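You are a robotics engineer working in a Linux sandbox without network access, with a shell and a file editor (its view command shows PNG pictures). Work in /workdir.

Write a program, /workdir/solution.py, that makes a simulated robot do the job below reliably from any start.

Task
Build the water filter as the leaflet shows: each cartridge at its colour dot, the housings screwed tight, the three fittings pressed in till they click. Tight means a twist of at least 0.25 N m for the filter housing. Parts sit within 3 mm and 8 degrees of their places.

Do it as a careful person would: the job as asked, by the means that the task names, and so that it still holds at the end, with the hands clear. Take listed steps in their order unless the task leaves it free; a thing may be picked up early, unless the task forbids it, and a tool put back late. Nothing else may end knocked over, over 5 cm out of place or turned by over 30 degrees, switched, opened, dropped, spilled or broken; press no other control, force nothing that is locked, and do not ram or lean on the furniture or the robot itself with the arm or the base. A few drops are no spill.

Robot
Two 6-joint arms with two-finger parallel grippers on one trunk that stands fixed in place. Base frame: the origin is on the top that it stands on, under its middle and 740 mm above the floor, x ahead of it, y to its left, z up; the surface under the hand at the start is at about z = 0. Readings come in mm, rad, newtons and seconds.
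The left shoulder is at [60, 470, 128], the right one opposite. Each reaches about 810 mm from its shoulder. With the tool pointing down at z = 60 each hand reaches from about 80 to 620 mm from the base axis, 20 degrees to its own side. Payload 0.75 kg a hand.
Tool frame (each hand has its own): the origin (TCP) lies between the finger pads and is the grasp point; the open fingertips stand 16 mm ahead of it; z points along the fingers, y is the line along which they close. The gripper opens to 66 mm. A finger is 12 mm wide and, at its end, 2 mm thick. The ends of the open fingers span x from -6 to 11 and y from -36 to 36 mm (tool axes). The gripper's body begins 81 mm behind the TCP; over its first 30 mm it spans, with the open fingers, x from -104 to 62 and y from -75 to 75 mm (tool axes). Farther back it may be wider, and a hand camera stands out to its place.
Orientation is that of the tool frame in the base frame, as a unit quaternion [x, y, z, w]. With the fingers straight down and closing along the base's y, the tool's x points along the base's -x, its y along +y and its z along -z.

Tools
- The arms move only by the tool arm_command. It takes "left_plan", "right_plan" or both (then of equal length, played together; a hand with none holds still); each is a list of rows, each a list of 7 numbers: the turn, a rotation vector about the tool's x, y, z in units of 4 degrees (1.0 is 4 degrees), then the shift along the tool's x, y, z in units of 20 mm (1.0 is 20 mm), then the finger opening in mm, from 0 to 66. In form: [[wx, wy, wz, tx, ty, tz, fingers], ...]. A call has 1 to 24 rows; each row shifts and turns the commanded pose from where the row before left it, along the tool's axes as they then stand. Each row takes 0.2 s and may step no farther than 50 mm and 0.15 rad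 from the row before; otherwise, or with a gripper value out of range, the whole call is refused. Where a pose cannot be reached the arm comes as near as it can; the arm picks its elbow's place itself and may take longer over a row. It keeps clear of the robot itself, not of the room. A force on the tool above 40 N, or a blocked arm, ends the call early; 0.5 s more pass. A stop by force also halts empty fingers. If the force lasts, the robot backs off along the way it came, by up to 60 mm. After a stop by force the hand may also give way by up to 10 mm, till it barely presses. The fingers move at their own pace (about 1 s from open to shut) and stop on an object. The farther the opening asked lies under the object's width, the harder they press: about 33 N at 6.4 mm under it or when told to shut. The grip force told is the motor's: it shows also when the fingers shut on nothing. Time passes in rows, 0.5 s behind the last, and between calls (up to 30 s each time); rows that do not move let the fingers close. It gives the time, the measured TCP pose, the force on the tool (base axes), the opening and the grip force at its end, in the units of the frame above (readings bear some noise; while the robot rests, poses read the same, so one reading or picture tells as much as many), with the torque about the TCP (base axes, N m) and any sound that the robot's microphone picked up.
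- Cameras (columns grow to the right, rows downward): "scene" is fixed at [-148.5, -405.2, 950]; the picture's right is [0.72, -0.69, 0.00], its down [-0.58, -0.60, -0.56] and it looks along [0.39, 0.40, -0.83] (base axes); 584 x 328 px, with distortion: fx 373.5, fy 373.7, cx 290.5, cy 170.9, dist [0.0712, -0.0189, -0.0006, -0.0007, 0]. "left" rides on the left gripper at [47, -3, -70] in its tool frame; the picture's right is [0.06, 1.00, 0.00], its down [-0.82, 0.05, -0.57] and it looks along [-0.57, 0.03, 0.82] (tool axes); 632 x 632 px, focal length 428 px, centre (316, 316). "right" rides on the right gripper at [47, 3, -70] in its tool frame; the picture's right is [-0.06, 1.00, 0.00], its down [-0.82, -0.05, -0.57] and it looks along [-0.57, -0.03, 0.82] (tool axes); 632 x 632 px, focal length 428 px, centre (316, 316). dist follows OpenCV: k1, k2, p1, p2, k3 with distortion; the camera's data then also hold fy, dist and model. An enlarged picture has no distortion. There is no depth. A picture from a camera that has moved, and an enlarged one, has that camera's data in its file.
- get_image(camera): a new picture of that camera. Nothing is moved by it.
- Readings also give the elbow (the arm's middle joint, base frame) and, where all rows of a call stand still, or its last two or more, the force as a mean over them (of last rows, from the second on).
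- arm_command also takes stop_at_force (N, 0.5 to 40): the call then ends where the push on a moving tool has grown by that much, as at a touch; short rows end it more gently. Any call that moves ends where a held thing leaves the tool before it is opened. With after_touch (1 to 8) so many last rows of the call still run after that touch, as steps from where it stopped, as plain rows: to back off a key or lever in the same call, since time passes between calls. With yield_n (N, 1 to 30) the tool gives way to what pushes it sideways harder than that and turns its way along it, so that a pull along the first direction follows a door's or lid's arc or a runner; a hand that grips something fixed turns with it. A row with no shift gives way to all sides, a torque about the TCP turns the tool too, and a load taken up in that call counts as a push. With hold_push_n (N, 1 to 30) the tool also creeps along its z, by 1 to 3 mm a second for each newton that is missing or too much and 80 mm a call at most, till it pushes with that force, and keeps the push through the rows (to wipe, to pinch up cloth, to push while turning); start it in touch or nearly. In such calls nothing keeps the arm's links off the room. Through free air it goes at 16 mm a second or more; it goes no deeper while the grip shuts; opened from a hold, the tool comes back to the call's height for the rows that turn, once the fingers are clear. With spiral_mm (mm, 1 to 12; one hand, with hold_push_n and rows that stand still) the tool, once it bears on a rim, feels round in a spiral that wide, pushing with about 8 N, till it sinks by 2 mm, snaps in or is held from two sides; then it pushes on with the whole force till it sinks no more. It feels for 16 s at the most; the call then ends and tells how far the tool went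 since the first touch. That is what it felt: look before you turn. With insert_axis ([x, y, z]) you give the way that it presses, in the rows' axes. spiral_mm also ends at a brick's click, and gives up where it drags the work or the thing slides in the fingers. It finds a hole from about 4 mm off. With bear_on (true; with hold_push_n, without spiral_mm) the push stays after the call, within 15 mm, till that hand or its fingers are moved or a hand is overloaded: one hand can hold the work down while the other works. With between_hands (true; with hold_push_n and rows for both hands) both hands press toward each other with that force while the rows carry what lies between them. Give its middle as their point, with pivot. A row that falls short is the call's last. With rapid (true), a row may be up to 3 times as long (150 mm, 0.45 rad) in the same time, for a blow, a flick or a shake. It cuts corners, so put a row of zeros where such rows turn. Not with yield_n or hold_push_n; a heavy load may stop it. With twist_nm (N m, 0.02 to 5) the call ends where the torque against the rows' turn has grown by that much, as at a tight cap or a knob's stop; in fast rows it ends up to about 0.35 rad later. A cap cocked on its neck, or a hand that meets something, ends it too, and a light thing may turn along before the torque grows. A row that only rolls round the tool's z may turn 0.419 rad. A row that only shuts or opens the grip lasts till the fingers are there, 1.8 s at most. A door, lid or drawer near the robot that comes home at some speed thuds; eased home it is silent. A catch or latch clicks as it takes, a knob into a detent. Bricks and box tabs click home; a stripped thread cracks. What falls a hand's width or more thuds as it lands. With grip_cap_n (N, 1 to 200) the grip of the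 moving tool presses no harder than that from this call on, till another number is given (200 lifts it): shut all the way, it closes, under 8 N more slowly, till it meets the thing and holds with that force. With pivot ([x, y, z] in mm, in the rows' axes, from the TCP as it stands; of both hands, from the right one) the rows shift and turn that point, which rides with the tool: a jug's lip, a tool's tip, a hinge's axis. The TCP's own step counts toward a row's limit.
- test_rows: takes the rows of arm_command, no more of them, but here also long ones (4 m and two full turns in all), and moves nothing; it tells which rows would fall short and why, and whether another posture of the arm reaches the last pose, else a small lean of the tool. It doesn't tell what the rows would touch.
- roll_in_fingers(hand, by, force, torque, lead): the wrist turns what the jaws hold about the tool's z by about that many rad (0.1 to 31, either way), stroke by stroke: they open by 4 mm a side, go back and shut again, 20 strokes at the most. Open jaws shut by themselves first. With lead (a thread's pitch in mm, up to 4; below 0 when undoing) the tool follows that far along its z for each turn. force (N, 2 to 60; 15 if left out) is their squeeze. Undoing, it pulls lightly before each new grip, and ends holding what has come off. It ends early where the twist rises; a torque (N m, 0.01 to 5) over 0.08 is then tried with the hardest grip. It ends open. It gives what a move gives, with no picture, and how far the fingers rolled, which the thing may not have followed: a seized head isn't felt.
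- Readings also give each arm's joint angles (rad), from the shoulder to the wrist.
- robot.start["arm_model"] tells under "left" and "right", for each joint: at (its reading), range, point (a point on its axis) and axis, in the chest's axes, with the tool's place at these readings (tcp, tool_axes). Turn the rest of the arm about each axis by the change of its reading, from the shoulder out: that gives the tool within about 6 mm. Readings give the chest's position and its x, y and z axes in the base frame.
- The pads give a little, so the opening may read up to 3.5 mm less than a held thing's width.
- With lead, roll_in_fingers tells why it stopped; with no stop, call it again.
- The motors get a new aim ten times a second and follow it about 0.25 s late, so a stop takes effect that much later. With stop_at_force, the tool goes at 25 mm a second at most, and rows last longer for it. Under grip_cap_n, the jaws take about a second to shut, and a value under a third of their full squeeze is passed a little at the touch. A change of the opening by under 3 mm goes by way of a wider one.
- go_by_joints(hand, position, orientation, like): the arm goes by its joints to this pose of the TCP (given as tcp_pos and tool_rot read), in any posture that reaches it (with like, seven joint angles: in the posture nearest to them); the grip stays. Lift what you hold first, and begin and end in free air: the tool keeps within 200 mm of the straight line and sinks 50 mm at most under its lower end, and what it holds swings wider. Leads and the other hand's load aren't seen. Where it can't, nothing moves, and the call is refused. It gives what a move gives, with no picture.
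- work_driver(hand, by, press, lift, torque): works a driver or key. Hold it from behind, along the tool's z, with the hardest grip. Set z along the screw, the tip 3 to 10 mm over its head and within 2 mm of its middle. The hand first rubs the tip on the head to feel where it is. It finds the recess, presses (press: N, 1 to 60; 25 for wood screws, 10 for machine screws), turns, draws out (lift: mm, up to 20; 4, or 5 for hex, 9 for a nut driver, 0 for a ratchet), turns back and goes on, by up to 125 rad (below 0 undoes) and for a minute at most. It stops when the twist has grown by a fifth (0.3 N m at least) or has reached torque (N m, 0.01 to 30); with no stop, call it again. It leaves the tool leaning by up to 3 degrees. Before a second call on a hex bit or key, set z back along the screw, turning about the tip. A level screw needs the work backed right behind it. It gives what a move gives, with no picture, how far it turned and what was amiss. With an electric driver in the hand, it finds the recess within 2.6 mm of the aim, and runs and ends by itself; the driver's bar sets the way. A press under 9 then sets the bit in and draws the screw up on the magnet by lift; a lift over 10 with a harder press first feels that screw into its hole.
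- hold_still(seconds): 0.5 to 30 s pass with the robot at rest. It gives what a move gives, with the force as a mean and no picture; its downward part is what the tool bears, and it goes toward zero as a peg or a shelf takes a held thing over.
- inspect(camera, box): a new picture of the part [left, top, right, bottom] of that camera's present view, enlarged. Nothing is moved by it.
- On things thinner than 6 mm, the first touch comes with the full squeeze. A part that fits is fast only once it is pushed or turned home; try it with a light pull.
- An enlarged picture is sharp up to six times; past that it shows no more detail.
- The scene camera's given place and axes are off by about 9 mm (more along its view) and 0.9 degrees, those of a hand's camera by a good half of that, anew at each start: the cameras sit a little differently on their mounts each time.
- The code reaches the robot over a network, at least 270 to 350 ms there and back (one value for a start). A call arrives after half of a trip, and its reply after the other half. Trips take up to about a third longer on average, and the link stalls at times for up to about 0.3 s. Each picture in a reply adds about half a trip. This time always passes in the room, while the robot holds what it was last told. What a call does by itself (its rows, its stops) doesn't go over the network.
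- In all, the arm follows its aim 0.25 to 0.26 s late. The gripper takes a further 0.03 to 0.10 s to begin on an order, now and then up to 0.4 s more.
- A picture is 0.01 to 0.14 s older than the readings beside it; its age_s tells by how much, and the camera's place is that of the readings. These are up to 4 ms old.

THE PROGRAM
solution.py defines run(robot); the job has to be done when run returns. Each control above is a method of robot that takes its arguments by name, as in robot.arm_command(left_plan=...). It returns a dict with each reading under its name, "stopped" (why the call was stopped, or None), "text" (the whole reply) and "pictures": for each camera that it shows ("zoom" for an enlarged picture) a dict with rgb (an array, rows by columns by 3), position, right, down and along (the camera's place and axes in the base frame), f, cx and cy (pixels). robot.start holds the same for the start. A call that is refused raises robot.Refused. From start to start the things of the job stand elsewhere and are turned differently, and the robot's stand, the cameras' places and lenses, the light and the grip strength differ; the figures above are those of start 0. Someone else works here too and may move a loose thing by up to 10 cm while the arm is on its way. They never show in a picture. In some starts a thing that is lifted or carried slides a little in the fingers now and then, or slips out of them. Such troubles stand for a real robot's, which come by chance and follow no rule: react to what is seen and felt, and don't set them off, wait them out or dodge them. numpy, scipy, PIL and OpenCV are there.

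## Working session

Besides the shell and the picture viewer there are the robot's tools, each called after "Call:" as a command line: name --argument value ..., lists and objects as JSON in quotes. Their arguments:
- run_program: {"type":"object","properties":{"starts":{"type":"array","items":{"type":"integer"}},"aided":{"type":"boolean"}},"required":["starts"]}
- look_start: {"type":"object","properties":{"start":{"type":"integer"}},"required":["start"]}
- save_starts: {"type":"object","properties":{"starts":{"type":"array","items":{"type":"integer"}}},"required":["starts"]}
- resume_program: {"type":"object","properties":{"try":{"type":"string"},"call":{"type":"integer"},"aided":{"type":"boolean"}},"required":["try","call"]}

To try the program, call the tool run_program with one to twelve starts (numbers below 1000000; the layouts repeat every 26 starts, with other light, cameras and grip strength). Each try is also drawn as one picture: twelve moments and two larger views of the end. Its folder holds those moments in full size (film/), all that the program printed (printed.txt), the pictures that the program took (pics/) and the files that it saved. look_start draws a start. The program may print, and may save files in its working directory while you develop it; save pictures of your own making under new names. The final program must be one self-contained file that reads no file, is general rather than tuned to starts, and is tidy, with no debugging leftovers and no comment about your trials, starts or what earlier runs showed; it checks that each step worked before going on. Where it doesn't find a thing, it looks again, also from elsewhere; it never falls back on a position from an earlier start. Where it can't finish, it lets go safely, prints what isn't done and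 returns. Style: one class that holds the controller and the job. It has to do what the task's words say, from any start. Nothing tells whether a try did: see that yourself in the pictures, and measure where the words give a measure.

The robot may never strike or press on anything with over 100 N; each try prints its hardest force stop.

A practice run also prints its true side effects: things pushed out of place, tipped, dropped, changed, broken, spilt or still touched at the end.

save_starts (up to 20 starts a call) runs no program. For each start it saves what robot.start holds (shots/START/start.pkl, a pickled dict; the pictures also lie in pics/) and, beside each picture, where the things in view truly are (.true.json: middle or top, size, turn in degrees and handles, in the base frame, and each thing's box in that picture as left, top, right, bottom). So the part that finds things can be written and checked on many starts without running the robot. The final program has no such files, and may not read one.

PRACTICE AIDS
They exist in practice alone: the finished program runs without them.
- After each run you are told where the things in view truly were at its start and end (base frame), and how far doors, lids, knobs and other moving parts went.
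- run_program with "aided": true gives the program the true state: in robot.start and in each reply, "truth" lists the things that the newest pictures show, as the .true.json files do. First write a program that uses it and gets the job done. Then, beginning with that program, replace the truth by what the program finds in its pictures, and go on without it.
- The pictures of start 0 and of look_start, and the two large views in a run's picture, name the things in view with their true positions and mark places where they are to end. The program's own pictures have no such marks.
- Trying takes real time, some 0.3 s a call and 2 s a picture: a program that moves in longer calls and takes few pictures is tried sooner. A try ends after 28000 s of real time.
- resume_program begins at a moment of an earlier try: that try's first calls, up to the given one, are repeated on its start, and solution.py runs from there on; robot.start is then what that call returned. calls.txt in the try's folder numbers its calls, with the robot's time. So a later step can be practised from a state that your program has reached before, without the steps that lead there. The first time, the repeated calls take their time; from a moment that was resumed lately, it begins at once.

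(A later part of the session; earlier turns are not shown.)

Call:
run_program --starts '[125,126,127,128,129,131,132,133,134,135,136,150]' --aided true

```text
start 125: the program ran to its end; ended at 2013 s after 765 calls; force stops 0; side effects: none; picture: runs/040_start125/film.png
truly, at the start (base frame, mm): water filter base middle [306.0, 11.0, 26.0], turned -125.0 degrees; housing seal middle [283.0, 277.0, 31.0], turned -90.0 degrees; orange filter cartridge middle [368.0, 390.0, 55.0], turned -90.0 degrees; housing seal middle [368.0, 277.0, 31.0], turned -90.0 degrees; black filter cartridge middle [453.0, 390.0, 55.0], turned -90.0 degrees; housing seal middle [453.0, 277.0, 31.0], turned -90.0 degrees; green filter cartridge middle [240.0, 511.0, 50.0], turned -126.0 degrees; filter housing middle [346.0, -359.0, 80.0], turned 160.0 degrees; filter housing middle [371.0, -244.0, 80.0], turned -123.0 degrees; inlet elbow middle [123.0, -293.0, 8.0], turned 112.0 degrees; filter spout middle [573.0, -376.0, 10.0], turned 91.0 degrees; drain stopper middle [470.0, -175.0, 16.0], turned 29.0 degrees; cartridge board middle [368.0, 330.0, 14.0], turned -90.0 degrees; water filter leaflet middle [624.0, -36.0, 133.0], turned -91.0 degrees; housing board middle [368.0, -310.0, 10.0], turned -90.0 degrees
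truly, at the end (base frame, mm): water filter base middle [309.0, 11.0, 26.0], turned -124.0 degrees; orange filter cartridge middle [356.0, 82.0, 78.0], turned -124.0 degrees; black filter cartridge middle [309.0, 10.0, 78.0], turned -27.0 degrees; green filter cartridge middle [262.0, -60.0, 78.0], turned -3.0 degrees; filter housing middle [309.0, 11.0, 93.0], turned 53.0 degrees; filter housing middle [262.0, -60.0, 93.0], turned -46.0 degrees; filter housing middle [356.0, 81.0, 93.0], turned 123.0 degrees; filter spout middle [226.0, -108.0, 112.0], turned -124.0 degrees; drain stopper middle [205.0, -94.0, 44.0], turned 116.0 degrees; cartridge board middle [368.0, 330.0, 14.0], turned -90.0 degrees; housing board middle [368.0, -310.0, 10.0], turned -90.0 degrees
The filter is built.
calls 765 pics 184 real 2438 cpu 279

start 126: the program ran to its end; ended at 2085 s after 774 calls; force stops 0; side effects: none; picture: runs/040_start126/film.png
truly, at the start (base frame, mm): water filter base middle [256.0, 53.0, 26.0], turned -163.0 degrees; housing seal middle [283.0, 277.0, 31.0], turned -90.0 degrees; orange filter cartridge middle [296.0, 495.0, 50.0], turned -133.0 degrees; housing seal middle [368.0, 277.0, 31.0], turned -90.0 degrees; black filter cartridge middle [453.0, 390.0, 55.0], turned -90.0 degrees; housing seal middle [453.0, 277.0, 31.0], turned -90.0 degrees; green filter cartridge middle [75.0, 306.0, 50.0], turned 171.0 degrees; filter housing middle [256.0, -225.0, 80.0], turned -8.0 degrees; filter housing middle [418.0, -338.0, 80.0], turned -55.0 degrees; filter housing middle [446.0, -244.0, 80.0], turned 138.0 degrees; inlet elbow middle [603.0, -425.0, 8.0], turned -51.0 degrees; filter spout middle [330.0, -112.0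, 10.0], turned 31.0 degrees; drain stopper middle [133.0, -155.0, 16.0], turned -46.0 degrees; cartridge board middle [368.0, 330.0, 14.0], turned -90.0 degrees; housing board middle [368.0, -310.0, 10.0], turned -90.0 degrees; water filter leaflet middle [624.0, 34.0, 133.0], turned -91.0 degrees
truly, at the end (base frame, mm): water filter base middle [256.0, 55.0, 26.0], turned -163.0 degrees; orange filter cartridge middle [337.0, 80.0, 78.0], turned -48.0 degrees; black filter cartridge middle [256.0, 55.0, 78.0], turned 123.0 degrees; housing seal middle [175.0, 30.0, 31.0], turned 167.0 degrees; green filter cartridge middle [175.0, 30.0, 78.0], turned -104.0 degrees; filter housing middle [337.0, 80.0, 93.0], turned -56.0 degrees; filter housing middle [175.0, 30.0, 93.0], turned -67.0 degrees; filter housing middle [256.0, 55.0, 93.0], turned -105.0 degrees; filter spout middle [116.0, 15.0, 112.0], turned -163.0 degrees; drain stopper middle [109.0, 40.0, 44.0], turned -39.0 degrees; cartridge board middle [368.0, 330.0, 14.0], turned -90.0 degrees; housing board middle [368.0, -310.0, 10.0], turned -90.0 degrees
Setback: the left arm stopped in row 12 (left hand): the held thing left the tool; the commanded pose is now the measured one
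Setback: the right arm stopped in row 12 (right hand): the held thing left the tool; the commanded pose is now the measured one
Setback: the fingers missed the elbow
The filter is built.
calls 774 pics 194 real 2470 cpu 293

start 127: the program ran to its end; ended at 2068 s after 786 calls; force stops 0; side effects: none; picture: runs/040_start127/film.png
truly, at the start (base frame, mm): water filter base middle [261.0, 78.0, 26.0], turned 6.0 degrees; housing seal middle [283.0, 277.0, 31.0], turned -90.0 degrees; orange filter cartridge middle [368.0, 390.0, 55.0], turned -90.0 degrees; housing seal middle [368.0, 277.0, 31.0], turned -90.0 degrees; housing seal middle [453.0, 277.0, 31.0], turned -90.0 degrees; green filter cartridge middle [283.0, 390.0, 55.0], turned -90.0 degrees; filter housing middle [239.0, -193.0, 80.0], turned -96.0 degrees; filter housing middle [332.0, -245.0, 80.0], turned 169.0 degrees; filter housing middle [423.0, -288.0, 80.0], turned 74.0 degrees; inlet elbow middle [123.0, -293.0, 8.0], turned -155.0 degrees; filter spout middle [454.0, -553.0, 10.0], turned 66.0 degrees; drain stopper middle [214.0, -437.0, 16.0], turned -78.0 degrees; cartridge board middle [368.0, 330.0, 14.0], turned -90.0 degrees; housing board middle [317.0, -262.0, 10.0], turned -96.0 degrees; water filter leaflet middle [606.0, -15.0, 133.0], turned -89.0 degrees
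truly, at the end (base frame, mm): water filter base middle [261.0, 79.0, 26.0], turned 6.0 degrees; orange filter cartridge middle [177.0, 69.0, 78.0], turned -10.0 degrees; black filter cartridge middle [261.0, 79.0, 78.0], turned 87.0 degrees; housing seal middle [345.0, 87.0, 31.0], turned -83.0 degrees; green filter cartridge middle [346.0, 88.0, 78.0], turned 171.0 degrees; filter housing middle [176.0, 70.0, 93.0], turned 7.0 degrees; filter housing middle [261.0, 79.0, 93.0], turned -177.0 degrees; filter housing middle [345.0, 88.0, 93.0], turned 89.0 degrees; inlet elbow middle [118.0, 55.0, 49.0], turned 11.0 degrees; filter spout middle [406.0, 92.0, 112.0], turned 7.0 degrees; drain stopper middle [408.0, 66.0, 44.0], turned 139.0 degrees; cartridge board middle [368.0, 330.0, 14.0], turned -90.0 degrees; housing board middle [317.0, -262.0, 10.0], turned -96.0 degrees
The filter is built.
calls 786 pics 187 real 2480 cpu 280

start 128: the program ran to its end; ended at 2004 s after 753 calls; force stops 0; side effects: none; picture: runs/040_start128/film.png
truly, at the start (base frame, mm): water filter base middle [252.0, 36.0, 26.0], turned 3.0 degrees; housing seal middle [253.0, 245.0, 31.0], turned -88.0 degrees; orange filter cartridge middle [311.0, 515.0, 50.0], turned -124.0 degrees; housing seal middle [338.0, 247.0, 31.0], turned -88.0 degrees; housing seal middle [423.0, 250.0, 31.0], turned -88.0 degrees; green filter cartridge middle [250.0, 358.0, 55.0], turned -88.0 degrees; filter housing middle [233.0, -319.0, 80.0], turned -149.0 degrees; filter housing middle [308.0, -227.0, 80.0], turned 159.0 degrees; filter housing middle [406.0, -256.0, 80.0], turned 30.0 degrees; inlet elbow middle [367.0, -93.0, 8.0], turned -56.0 degrees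; filter spout middle [510.0, -491.0, 10.0], turned -9.0 degrees; drain stopper middle [583.0, -364.0, 16.0], turned -44.0 degrees; cartridge board middle [337.0, 300.0, 14.0], turned -88.0 degrees; housing board middle [324.0, -287.0, 10.0], turned -94.0 degrees; water filter leaflet middle [606.0, 2.0, 133.0], turned -94.0 degrees
truly, at the end (base frame, mm): water filter base middle [253.0, 35.0, 26.0], turned 4.0 degrees; housing seal middle [167.0, 31.0, 31.0], turned -87.0 degrees; orange filter cartridge middle [168.0, 30.0, 78.0], turned -121.0 degrees; black filter cartridge middle [253.0, 35.0, 78.0], turned -179.0 degrees; housing seal middle [337.0, 41.0, 30.0], turned -86.0 degrees; green filter cartridge middle [337.0, 41.0, 78.0], turned -175.0 degrees; filter housing middle [337.0, 40.0, 93.0], turned 161.0 degrees; filter housing middle [168.0, 30.0, 93.0], turned 155.0 degrees; filter housing middle [253.0, 35.0, 93.0], turned 87.0 degrees; inlet elbow middle [108.0, 18.0, 49.0], turned 2.0 degrees; filter spout middle [397.0, 42.0, 112.0], turned 2.0 degrees; drain stopper middle [399.0, 16.0, 44.0], turned 123.0 degrees; cartridge board middle [337.0, 300.0, 14.0], turned -88.0 degrees; housing board middle [324.0, -287.0, 10.0], turned -94.0 degrees
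Setback: there is no way to grip the spout
The filter is built.
calls 753 pics 185 real 2479 cpu 277

start 129: the program ran to its end; ended at 2484 s after 950 calls; force stops 0; side effects: none; picture: runs/040_start129/film.png
truly, at the start (base frame, mm): water filter base middle [424.0, 6.0, 26.0], turned 80.0 degrees; housing seal middle [283.0, 277.0, 31.0], turned -90.0 degrees; orange filter cartridge middle [366.0, 473.0, 50.0], turned 106.0 degrees; housing seal middle [368.0, 277.0, 31.0], turned -90.0 degrees; black filter cartridge middle [503.0, 470.0, 50.0], turned 3.0 degrees; housing seal middle [453.0, 277.0, 31.0], turned -90.0 degrees; green filter cartridge middle [122.0, 301.0, 50.0], turned 153.0 degrees; filter housing middle [312.0, -372.0, 80.0], turned 26.0 degrees; filter housing middle [387.0, -277.0, 80.0], turned -88.0 degrees; filter housing middle [480.0, -254.0, 80.0], turned 70.0 degrees; inlet elbow middle [69.0, -196.0, 8.0], turned -104.0 degrees; filter spout middle [364.0, -499.0, 10.0], turned -175.0 degrees; drain stopper middle [253.0, -109.0, 16.0], turned -152.0 degrees; cartridge board middle [368.0, 330.0, 14.0], turned -90.0 degrees; housing board middle [389.0, -337.0, 10.0], turned -88.0 degrees; water filter leaflet middle [627.0, 25.0, 133.0], turned -90.0 degrees
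truly, at the end (base frame, mm): water filter base middle [424.0, 5.0, 26.0], turned 79.0 degrees; housing seal middle [440.0, 88.0, 31.0], turned -161.0 degrees; orange filter cartridge middle [408.0, -78.0, 78.0], turned 11.0 degrees; housing seal middle [424.0, 5.0, 30.0], turned 19.0 degrees; black filter cartridge middle [424.0, 5.0, 78.0], turned 172.0 degrees; housing seal middle [408.0, -79.0, 31.0], turned 168.0 degrees; green filter cartridge middle [441.0, 89.0, 78.0], turned -129.0 degrees; filter housing middle [440.0, 88.0, 93.0], turned -71.0 degrees; filter housing middle [424.0, 5.0, 93.0], turned 146.0 degrees; filter housing middle [408.0, -78.0, 93.0], turned 51.0 degrees; inlet elbow middle [405.0, -139.0, 49.0], turned 82.0 degrees; filter spout middle [454.0, 149.0, 112.0], turned 84.0 degrees; drain stopper middle [479.0, 142.0, 44.0], turned -148.0 degrees; housing board middle [389.0, -337.0, 10.0], turned -88.0 degrees; cartridge board middle [368.0, 330.0, 14.0], turned -90.0 degrees
Setback: the right arm stopped in row 12 (right hand): the held thing left the tool; the commanded pose is now the measured one
The filter is built.
calls 950 pics 205 real 2787 cpu 300

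start 131: the program ran to its end; ended at 2295 s after 861 calls; force stops 0; side effects: none; picture: runs/040_start131/film.png
truly, at the start (base frame, mm): water filter base middle [345.0, 6.0, 26.0], turned 68.0 degrees; housing seal middle [283.0, 277.0, 31.0], turned -90.0 degrees; orange filter cartridge middle [368.0, 390.0, 55.0], turned -90.0 degrees; housing seal middle [368.0, 277.0, 31.0], turned -90.0 degrees; black filter cartridge middle [453.0, 390.0, 55.0], turned -90.0 degrees; housing seal middle [453.0, 277.0, 31.0], turned -90.0 degrees; green filter cartridge middle [449.0, 520.0, 50.0], turned -21.0 degrees; filter housing middle [295.0, -295.0, 80.0], turned -170.0 degrees; filter housing middle [368.0, -250.0, 80.0], turned -90.0 degrees; filter housing middle [479.0, -298.0, 80.0], turned 72.0 degrees; inlet elbow middle [560.0, -370.0, 8.0], turned -18.0 degrees; filter spout middle [255.0, -449.0, 10.0], turned 4.0 degrees; drain stopper middle [460.0, -480.0, 16.0], turned -30.0 degrees; housing board middle [368.0, -310.0, 10.0], turned -90.0 degrees; cartridge board middle [368.0, 330.0, 14.0], turned -90.0 degrees; water filter leaflet middle [626.0, 27.0, 133.0], turned -91.0 degrees
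truly, at the end (base frame, mm): water filter base middle [343.0, 7.0, 26.0], turned 68.0 degrees; housing seal middle [343.0, 7.0, 30.0], turned -171.0 degrees; orange filter cartridge middle [312.0, -71.0, 78.0], turned 69.0 degrees; black filter cartridge middle [343.0, 8.0, 78.0], turned -38.0 degrees; green filter cartridge middle [375.0, 86.0, 78.0], turned 48.0 degrees; filter housing middle [343.0, 7.0, 93.0], turned 55.0 degrees; filter housing middle [312.0, -72.0, 93.0], turned 62.0 degrees; filter housing middle [375.0, 86.0, 93.0], turned 104.0 degrees; inlet elbow middle [298.0, -130.0, 49.0], turned 69.0 degrees; filter spout middle [398.0, 139.0, 112.0], turned 64.0 degrees; drain stopper middle [423.0, 132.0, 44.0], turned 8.0 degrees; cartridge board middle [368.0, 330.0, 14.0], turned -90.0 degrees; housing board middle [368.0, -310.0, 10.0], turned -90.0 degrees
Setback: there is no way to bring the stopper to its place
The filter is built.
calls 861 pics 192 real 2637 cpu 290

start 132: the program ran to its end; ended at 1982 s after 735 calls; force stops 0; side effects: none; picture: runs/040_start132/film.png
truly, at the start (base frame, mm): water filter base middle [303.0, 52.0, 26.0], turned -65.0 degrees; housing seal middle [236.0, 311.0, 31.0], turned -90.0 degrees; orange filter cartridge middle [244.0, 529.0, 50.0], turned -174.0 degrees; housing seal middle [321.0, 310.0, 31.0], turned -90.0 degrees; black filter cartridge middle [393.0, 544.0, 50.0], turned 92.0 degrees; housing seal middle [406.0, 310.0, 31.0], turned -90.0 degrees; green filter cartridge middle [236.0, 424.0, 55.0], turned -90.0 degrees; filter housing middle [231.0, -255.0, 80.0], turned -70.0 degrees; filter housing middle [336.0, -189.0, 80.0], turned 158.0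 degrees; filter housing middle [405.0, -297.0, 80.0], turned 8.0 degrees; inlet elbow middle [560.0, -238.0, 8.0], turned 32.0 degrees; filter spout middle [266.0, -368.0, 25.0], turned 59.0 degrees; drain stopper middle [76.0, -294.0, 16.0], turned 84.0 degrees; cartridge board middle [321.0, 363.0, 14.0], turned -90.0 degrees; water filter leaflet middle [568.0, 60.0, 133.0], turned -90.0 degrees; housing board middle [318.0, -260.0, 10.0], turned -90.0 degrees
truly, at the end (base frame, mm): water filter base middle [303.0, 52.0, 26.0], turned -65.0 degrees; orange filter cartridge middle [267.0, 129.0, 78.0], turned -74.0 degrees; black filter cartridge middle [304.0, 52.0, 78.0], turned 28.0 degrees; green filter cartridge middle [340.0, -25.0, 78.0], turned -5.0 degrees; filter housing middle [303.0, 52.0, 93.0], turned 173.0 degrees; filter housing middle [267.0, 129.0, 93.0], turned -138.0 degrees; filter housing middle [339.0, -25.0, 93.0], turned -18.0 degrees; inlet elbow middle [234.0, 180.0, 49.0], turned -64.0 degrees; filter spout middle [363.0, -80.0, 112.0], turned -65.0 degrees; drain stopper middle [340.0, -91.0, 44.0], turned -108.0 degrees; cartridge board middle [321.0, 363.0, 14.0], turned -90.0 degrees; housing board middle [318.0, -260.0, 10.0], turned -90.0 degrees
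The filter is built.
calls 735 pics 182 real 2367 cpu 273

start 133: the program ran to its end; ended at 2175 s after 824 calls; force stops 0; side effects: none; picture: runs/040_start133/film.png
truly, at the start (base frame, mm): water filter base middle [325.0, 7.0, 26.0], turned -77.0 degrees; housing seal middle [283.0, 277.0, 31.0], turned -90.0 degrees; orange filter cartridge middle [362.0, 476.0, 50.0], turned -52.0 degrees; housing seal middle [368.0, 277.0, 31.0], turned -90.0 degrees; black filter cartridge middle [443.0, 464.0, 50.0], turned 55.0 degrees; housing seal middle [453.0, 277.0, 31.0], turned -90.0 degrees; green filter cartridge middle [195.0, 458.0, 50.0], turned -51.0 degrees; filter housing middle [308.0, -338.0, 80.0], turned 108.0 degrees; filter housing middle [347.0, -237.0, 80.0], turned -157.0 degrees; filter housing middle [461.0, -281.0, 80.0], turned 81.0 degrees; inlet elbow middle [172.0, -47.0, 8.0], turned -68.0 degrees; filter spout middle [124.0, -262.0, 10.0], turned 102.0 degrees; drain stopper middle [528.0, -343.0, 16.0], turned -16.0 degrees; cartridge board middle [368.0, 330.0, 14.0], turned -90.0 degrees; housing board middle [368.0, -310.0, 10.0], turned -90.0 degrees; water filter leaflet middle [625.0, 32.0, 133.0], turned -88.0 degrees
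truly, at the end (base frame, mm): water filter base middle [324.0, 8.0, 26.0], turned -77.0 degrees; orange filter cartridge middle [304.0, 92.0, 78.0], turned -125.0 degrees; housing seal middle [304.0, 91.0, 31.0], turned -164.0 degrees; black filter cartridge middle [324.0, 9.0, 78.0], turned -11.0 degrees; filter housing middle [343.0, -74.0, 93.0], turned -21.0 degrees; filter housing middle [304.0, 91.0, 93.0], turned -91.0 degrees; filter housing middle [324.0, 8.0, 93.0], turned 72.0 degrees; inlet elbow middle [282.0, 148.0, 49.0], turned -77.0 degrees; filter spout middle [355.0, -133.0, 112.0], turned -77.0 degrees; cartridge board middle [368.0, 330.0, 14.0], turned -90.0 degrees; housing board middle [368.0, -310.0, 10.0], turned -90.0 degrees
The filter is built.
calls 824 pics 193 real 2540 cpu 284

start 134: the program ran to its end; ended at 1952 s after 741 calls; force stops 0; side effects: none; picture: runs/040_start134/film.png
truly, at the start (base frame, mm): water filter base middle [263.0, 65.0, 26.0], turned 150.0 degrees; housing seal middle [290.0, 358.0, 31.0], turned -83.0 degrees; orange filter cartridge middle [361.0, 480.0, 55.0], turned -83.0 degrees; housing seal middle [375.0, 368.0, 31.0], turned -83.0 degrees; black filter cartridge middle [446.0, 490.0, 55.0], turned -83.0 degrees; housing seal middle [459.0, 378.0, 31.0], turned -83.0 degrees; green filter cartridge middle [59.0, 324.0, 50.0], turned 59.0 degrees; filter housing middle [252.0, -237.0, 80.0], turned 0.0 degrees; filter housing middle [348.0, -274.0, 80.0], turned 170.0 degrees; filter housing middle [421.0, -162.0, 80.0], turned -137.0 degrees; inlet elbow middle [392.0, -452.0, 8.0], turned 143.0 degrees; filter spout middle [563.0, -406.0, 10.0], turned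 31.0 degrees; drain stopper middle [423.0, -390.0, 16.0], turned 3.0 degrees; housing board middle [319.0, -225.0, 10.0], turned -94.0 degrees; water filter leaflet middle [584.0, 9.0, 133.0], turned -90.0 degrees; cartridge board middle [368.0, 421.0, 14.0], turned -83.0 degrees
truly, at the end (base frame, mm): water filter base middle [263.0, 66.0, 26.0], turned 150.0 degrees; orange filter cartridge middle [337.0, 23.0, 78.0], turned -9.0 degrees; black filter cartridge middle [263.0, 65.0, 78.0], turned 22.0 degrees; housing seal middle [189.0, 108.0, 31.0], turned -119.0 degrees; green filter cartridge middle [189.0, 108.0, 78.0], turned -165.0 degrees; filter housing middle [263.0, 66.0, 93.0], turned 84.0 degrees; filter housing middle [189.0, 108.0, 93.0], turned 103.0 degrees; filter housing middle [337.0, 24.0, 93.0], turned -172.0 degrees; inlet elbow middle [393.0, 1.0, 49.0], turned 150.0 degrees; filter spout middle [138.0, 139.0, 112.0], turned 150.0 degrees; drain stopper middle [151.0, 162.0, 44.0], turned 49.0 degrees; cartridge board middle [368.0, 421.0, 14.0], turned -83.0 degrees; housing board middle [319.0, -225.0, 10.0], turned -94.0 degrees
Setback: there is no way to bring the stopper to its place
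The filter is built.
calls 741 pics 183 real 2382 cpu 272

start 135: the program ran to its end; ended at 2093 s after 798 calls; force stops 0; side effects: none; picture: runs/040_start135/film.png
truly, at the start (base frame, mm): water filter base middle [331.0, 105.0, 26.0], turned -15.0 degrees; housing seal middle [305.0, 379.0, 31.0], turned -95.0 degrees; orange filter cartridge middle [400.0, 484.0, 55.0], turned -95.0 degrees; housing seal middle [390.0, 371.0, 31.0], turned -95.0 degrees; black filter cartridge middle [484.0, 476.0, 55.0], turned -95.0 degrees; housing seal middle [475.0, 364.0, 31.0], turned -95.0 degrees; green filter cartridge middle [96.0, 324.0, 50.0], turned -19.0 degrees; filter housing middle [285.0, -172.0, 80.0], turned 22.0 degrees; filter housing middle [413.0, -200.0, 80.0], turned 145.0 degrees; filter housing middle [442.0, -312.0, 80.0], turned 11.0 degrees; inlet elbow middle [246.0, -441.0, 8.0], turned 141.0 degrees; filter spout middle [470.0, -446.0, 10.0], turned -162.0 degrees; drain stopper middle [313.0, -23.0, 16.0], turned -129.0 degrees; housing board middle [368.0, -260.0, 10.0], turned -90.0 degrees; water filter leaflet middle [618.0, 60.0, 133.0], turned -90.0 degrees; cartridge board middle [395.0, 424.0, 14.0], turned -95.0 degrees
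truly, at the end (base frame, mm): water filter base middle [330.0, 105.0, 26.0], turned -15.0 degrees; housing seal middle [331.0, 105.0, 31.0], turned 43.0 degrees; orange filter cartridge middle [249.0, 126.0, 78.0], turned -79.0 degrees; housing seal middle [248.0, 127.0, 30.0], turned 76.0 degrees; black filter cartridge middle [331.0, 104.0, 78.0], turned 161.0 degrees; housing seal middle [412.0, 82.0, 30.0], turned 76.0 degrees; green filter cartridge middle [413.0, 83.0, 78.0], turned 84.0 degrees; filter housing middle [248.0, 126.0, 93.0], turned 117.0 degrees; filter housing middle [330.0, 105.0, 93.0], turned -146.0 degrees; filter housing middle [413.0, 83.0, 93.0], turned 3.0 degrees; inlet elbow middle [188.0, 133.0, 49.0], turned -12.0 degrees; filter spout middle [471.0, 66.0, 112.0], turned -13.0 degrees; drain stopper middle [464.0, 41.0, 44.0], turned 157.0 degrees; cartridge board middle [395.0, 424.0, 14.0], turned -95.0 degrees; housing board middle [368.0, -260.0, 10.0], turned -90.0 degrees
The filter is built.
calls 798 pics 187 real 2508 cpu 280

start 136: the program ran to its end; ended at 2206 s after 850 calls; force stops 0; side effects: none; picture: runs/040_start136/film.png
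truly, at the start (base frame, mm): water filter base middle [285.0, -1.0, 26.0], turned 177.0 degrees; housing seal middle [283.0, 277.0, 31.0], turned -90.0 degrees; orange filter cartridge middle [368.0, 390.0, 55.0], turned -90.0 degrees; housing seal middle [368.0, 277.0, 31.0], turned -90.0 degrees; black filter cartridge middle [445.0, 520.0, 50.0], turned -176.0 degrees; housing seal middle [453.0, 277.0, 31.0], turned -90.0 degrees; green filter cartridge middle [159.0, 342.0, 50.0], turned 129.0 degrees; filter housing middle [342.0, -342.0, 80.0], turned -28.0 degrees; filter housing middle [368.0, -250.0, 80.0], turned -90.0 degrees; filter housing middle [462.0, -259.0, 80.0], turned 77.0 degrees; inlet elbow middle [222.0, -142.0, 8.0], turned -22.0 degrees; filter spout middle [644.0, -387.0, 10.0], turned 172.0 degrees; drain stopper middle [158.0, -100.0, 16.0], turned 151.0 degrees; cartridge board middle [368.0, 330.0, 14.0], turned -90.0 degrees; housing board middle [368.0, -310.0, 10.0], turned -90.0 degrees; water filter leaflet middle [623.0, 1.0, 133.0], turned -90.0 degrees
truly, at the end (base frame, mm): water filter base middle [285.0, 3.0, 26.0], turned 178.0 degrees; housing seal middle [370.0, 0.0, 30.0], turned 72.0 degrees; orange filter cartridge middle [370.0, 1.0, 78.0], turned -92.0 degrees; housing seal middle [285.0, 4.0, 31.0], turned 88.0 degrees; black filter cartridge middle [285.0, 4.0, 78.0], turned 19.0 degrees; housing seal middle [200.0, 6.0, 31.0], turned 91.0 degrees; green filter cartridge middle [200.0, 6.0, 78.0], turned -66.0 degrees; filter housing middle [200.0, 6.0, 93.0], turned -52.0 degrees; filter housing middle [370.0, 0.0, 93.0], turned -157.0 degrees; filter housing middle [285.0, 3.0, 93.0], turned -19.0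 degrees; inlet elbow middle [430.0, 7.0, 49.0], turned 179.0 degrees; filter spout middle [141.0, 11.0, 112.0], turned 177.0 degrees; drain stopper middle [141.0, 37.0, 44.0], turned -151.0 degrees; cartridge board middle [368.0, 330.0, 14.0], turned -90.0 degrees; housing board middle [368.0, -310.0, 10.0], turned -90.0 degrees
Setback: the right arm stopped in row 12 (right hand): the held thing left the tool; the commanded pose is now the measured one
The filter is built.
calls 850 pics 191 real 2464 cpu 278

start 150: the program ran to its end; ended at 2281 s after 857 calls; force stops 0; side effects: none; picture: runs/040_start150/film.png
truly, at the start (base frame, mm): water filter base middle [390.0, -5.0, 26.0], turned -87.0 degrees; housing seal middle [271.0, 256.0, 31.0], turned -85.0 degrees; orange filter cartridge middle [299.0, 506.0, 50.0], turned 86.0 degrees; housing seal middle [356.0, 263.0, 31.0], turned -85.0 degrees; black filter cartridge middle [430.0, 384.0, 55.0], turned -85.0 degrees; housing seal middle [440.0, 271.0, 31.0], turned -85.0 degrees; green filter cartridge middle [261.0, 368.0, 55.0], turned -85.0 degrees; filter housing middle [262.0, -357.0, 80.0], turned 79.0 degrees; filter housing middle [335.0, -270.0, 80.0], turned -47.0 degrees; filter housing middle [472.0, -223.0, 80.0], turned -68.0 degrees; inlet elbow middle [378.0, -459.0, 8.0], turned -107.0 degrees; filter spout middle [666.0, -270.0, 10.0], turned 118.0 degrees; drain stopper middle [302.0, -66.0, 16.0], turned -177.0 degrees; water filter leaflet middle [613.0, 46.0, 133.0], turned -91.0 degrees; cartridge board middle [351.0, 316.0, 14.0], turned -85.0 degrees; housing board middle [368.0, -310.0, 10.0], turned -90.0 degrees
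truly, at the end (base frame, mm): water filter base middle [389.0, -2.0, 26.0], turned -87.0 degrees; housing seal middle [394.0, -87.0, 31.0], turned 154.0 degrees; orange filter cartridge middle [385.0, 82.0, 78.0], turned -1.0 degrees; black filter cartridge middle [389.0, -2.0, 78.0], turned -82.0 degrees; housing seal middle [389.0, -2.0, 31.0], turned 133.0 degrees; green filter cartridge middle [394.0, -87.0, 78.0], turned 37.0 degrees; filter housing middle [394.0, -87.0, 93.0], turned -59.0 degrees; filter housing middle [389.0, -2.0, 93.0], turned -65.0 degrees; filter housing middle [385.0, 82.0, 93.0], turned -161.0 degrees; inlet elbow middle [373.0, 142.0, 49.0], turned -88.0 degrees; filter spout middle [395.0, -147.0, 112.0], turned -87.0 degrees; drain stopper middle [369.0, -149.0, 44.0], turned -25.0 degrees; cartridge board middle [351.0, 316.0, 14.0], turned -85.0 degrees; housing board middle [368.0, -310.0, 10.0], turned -90.0 degrees
The filter is built.
calls 857 pics 193 real 2594 cpu 290
```

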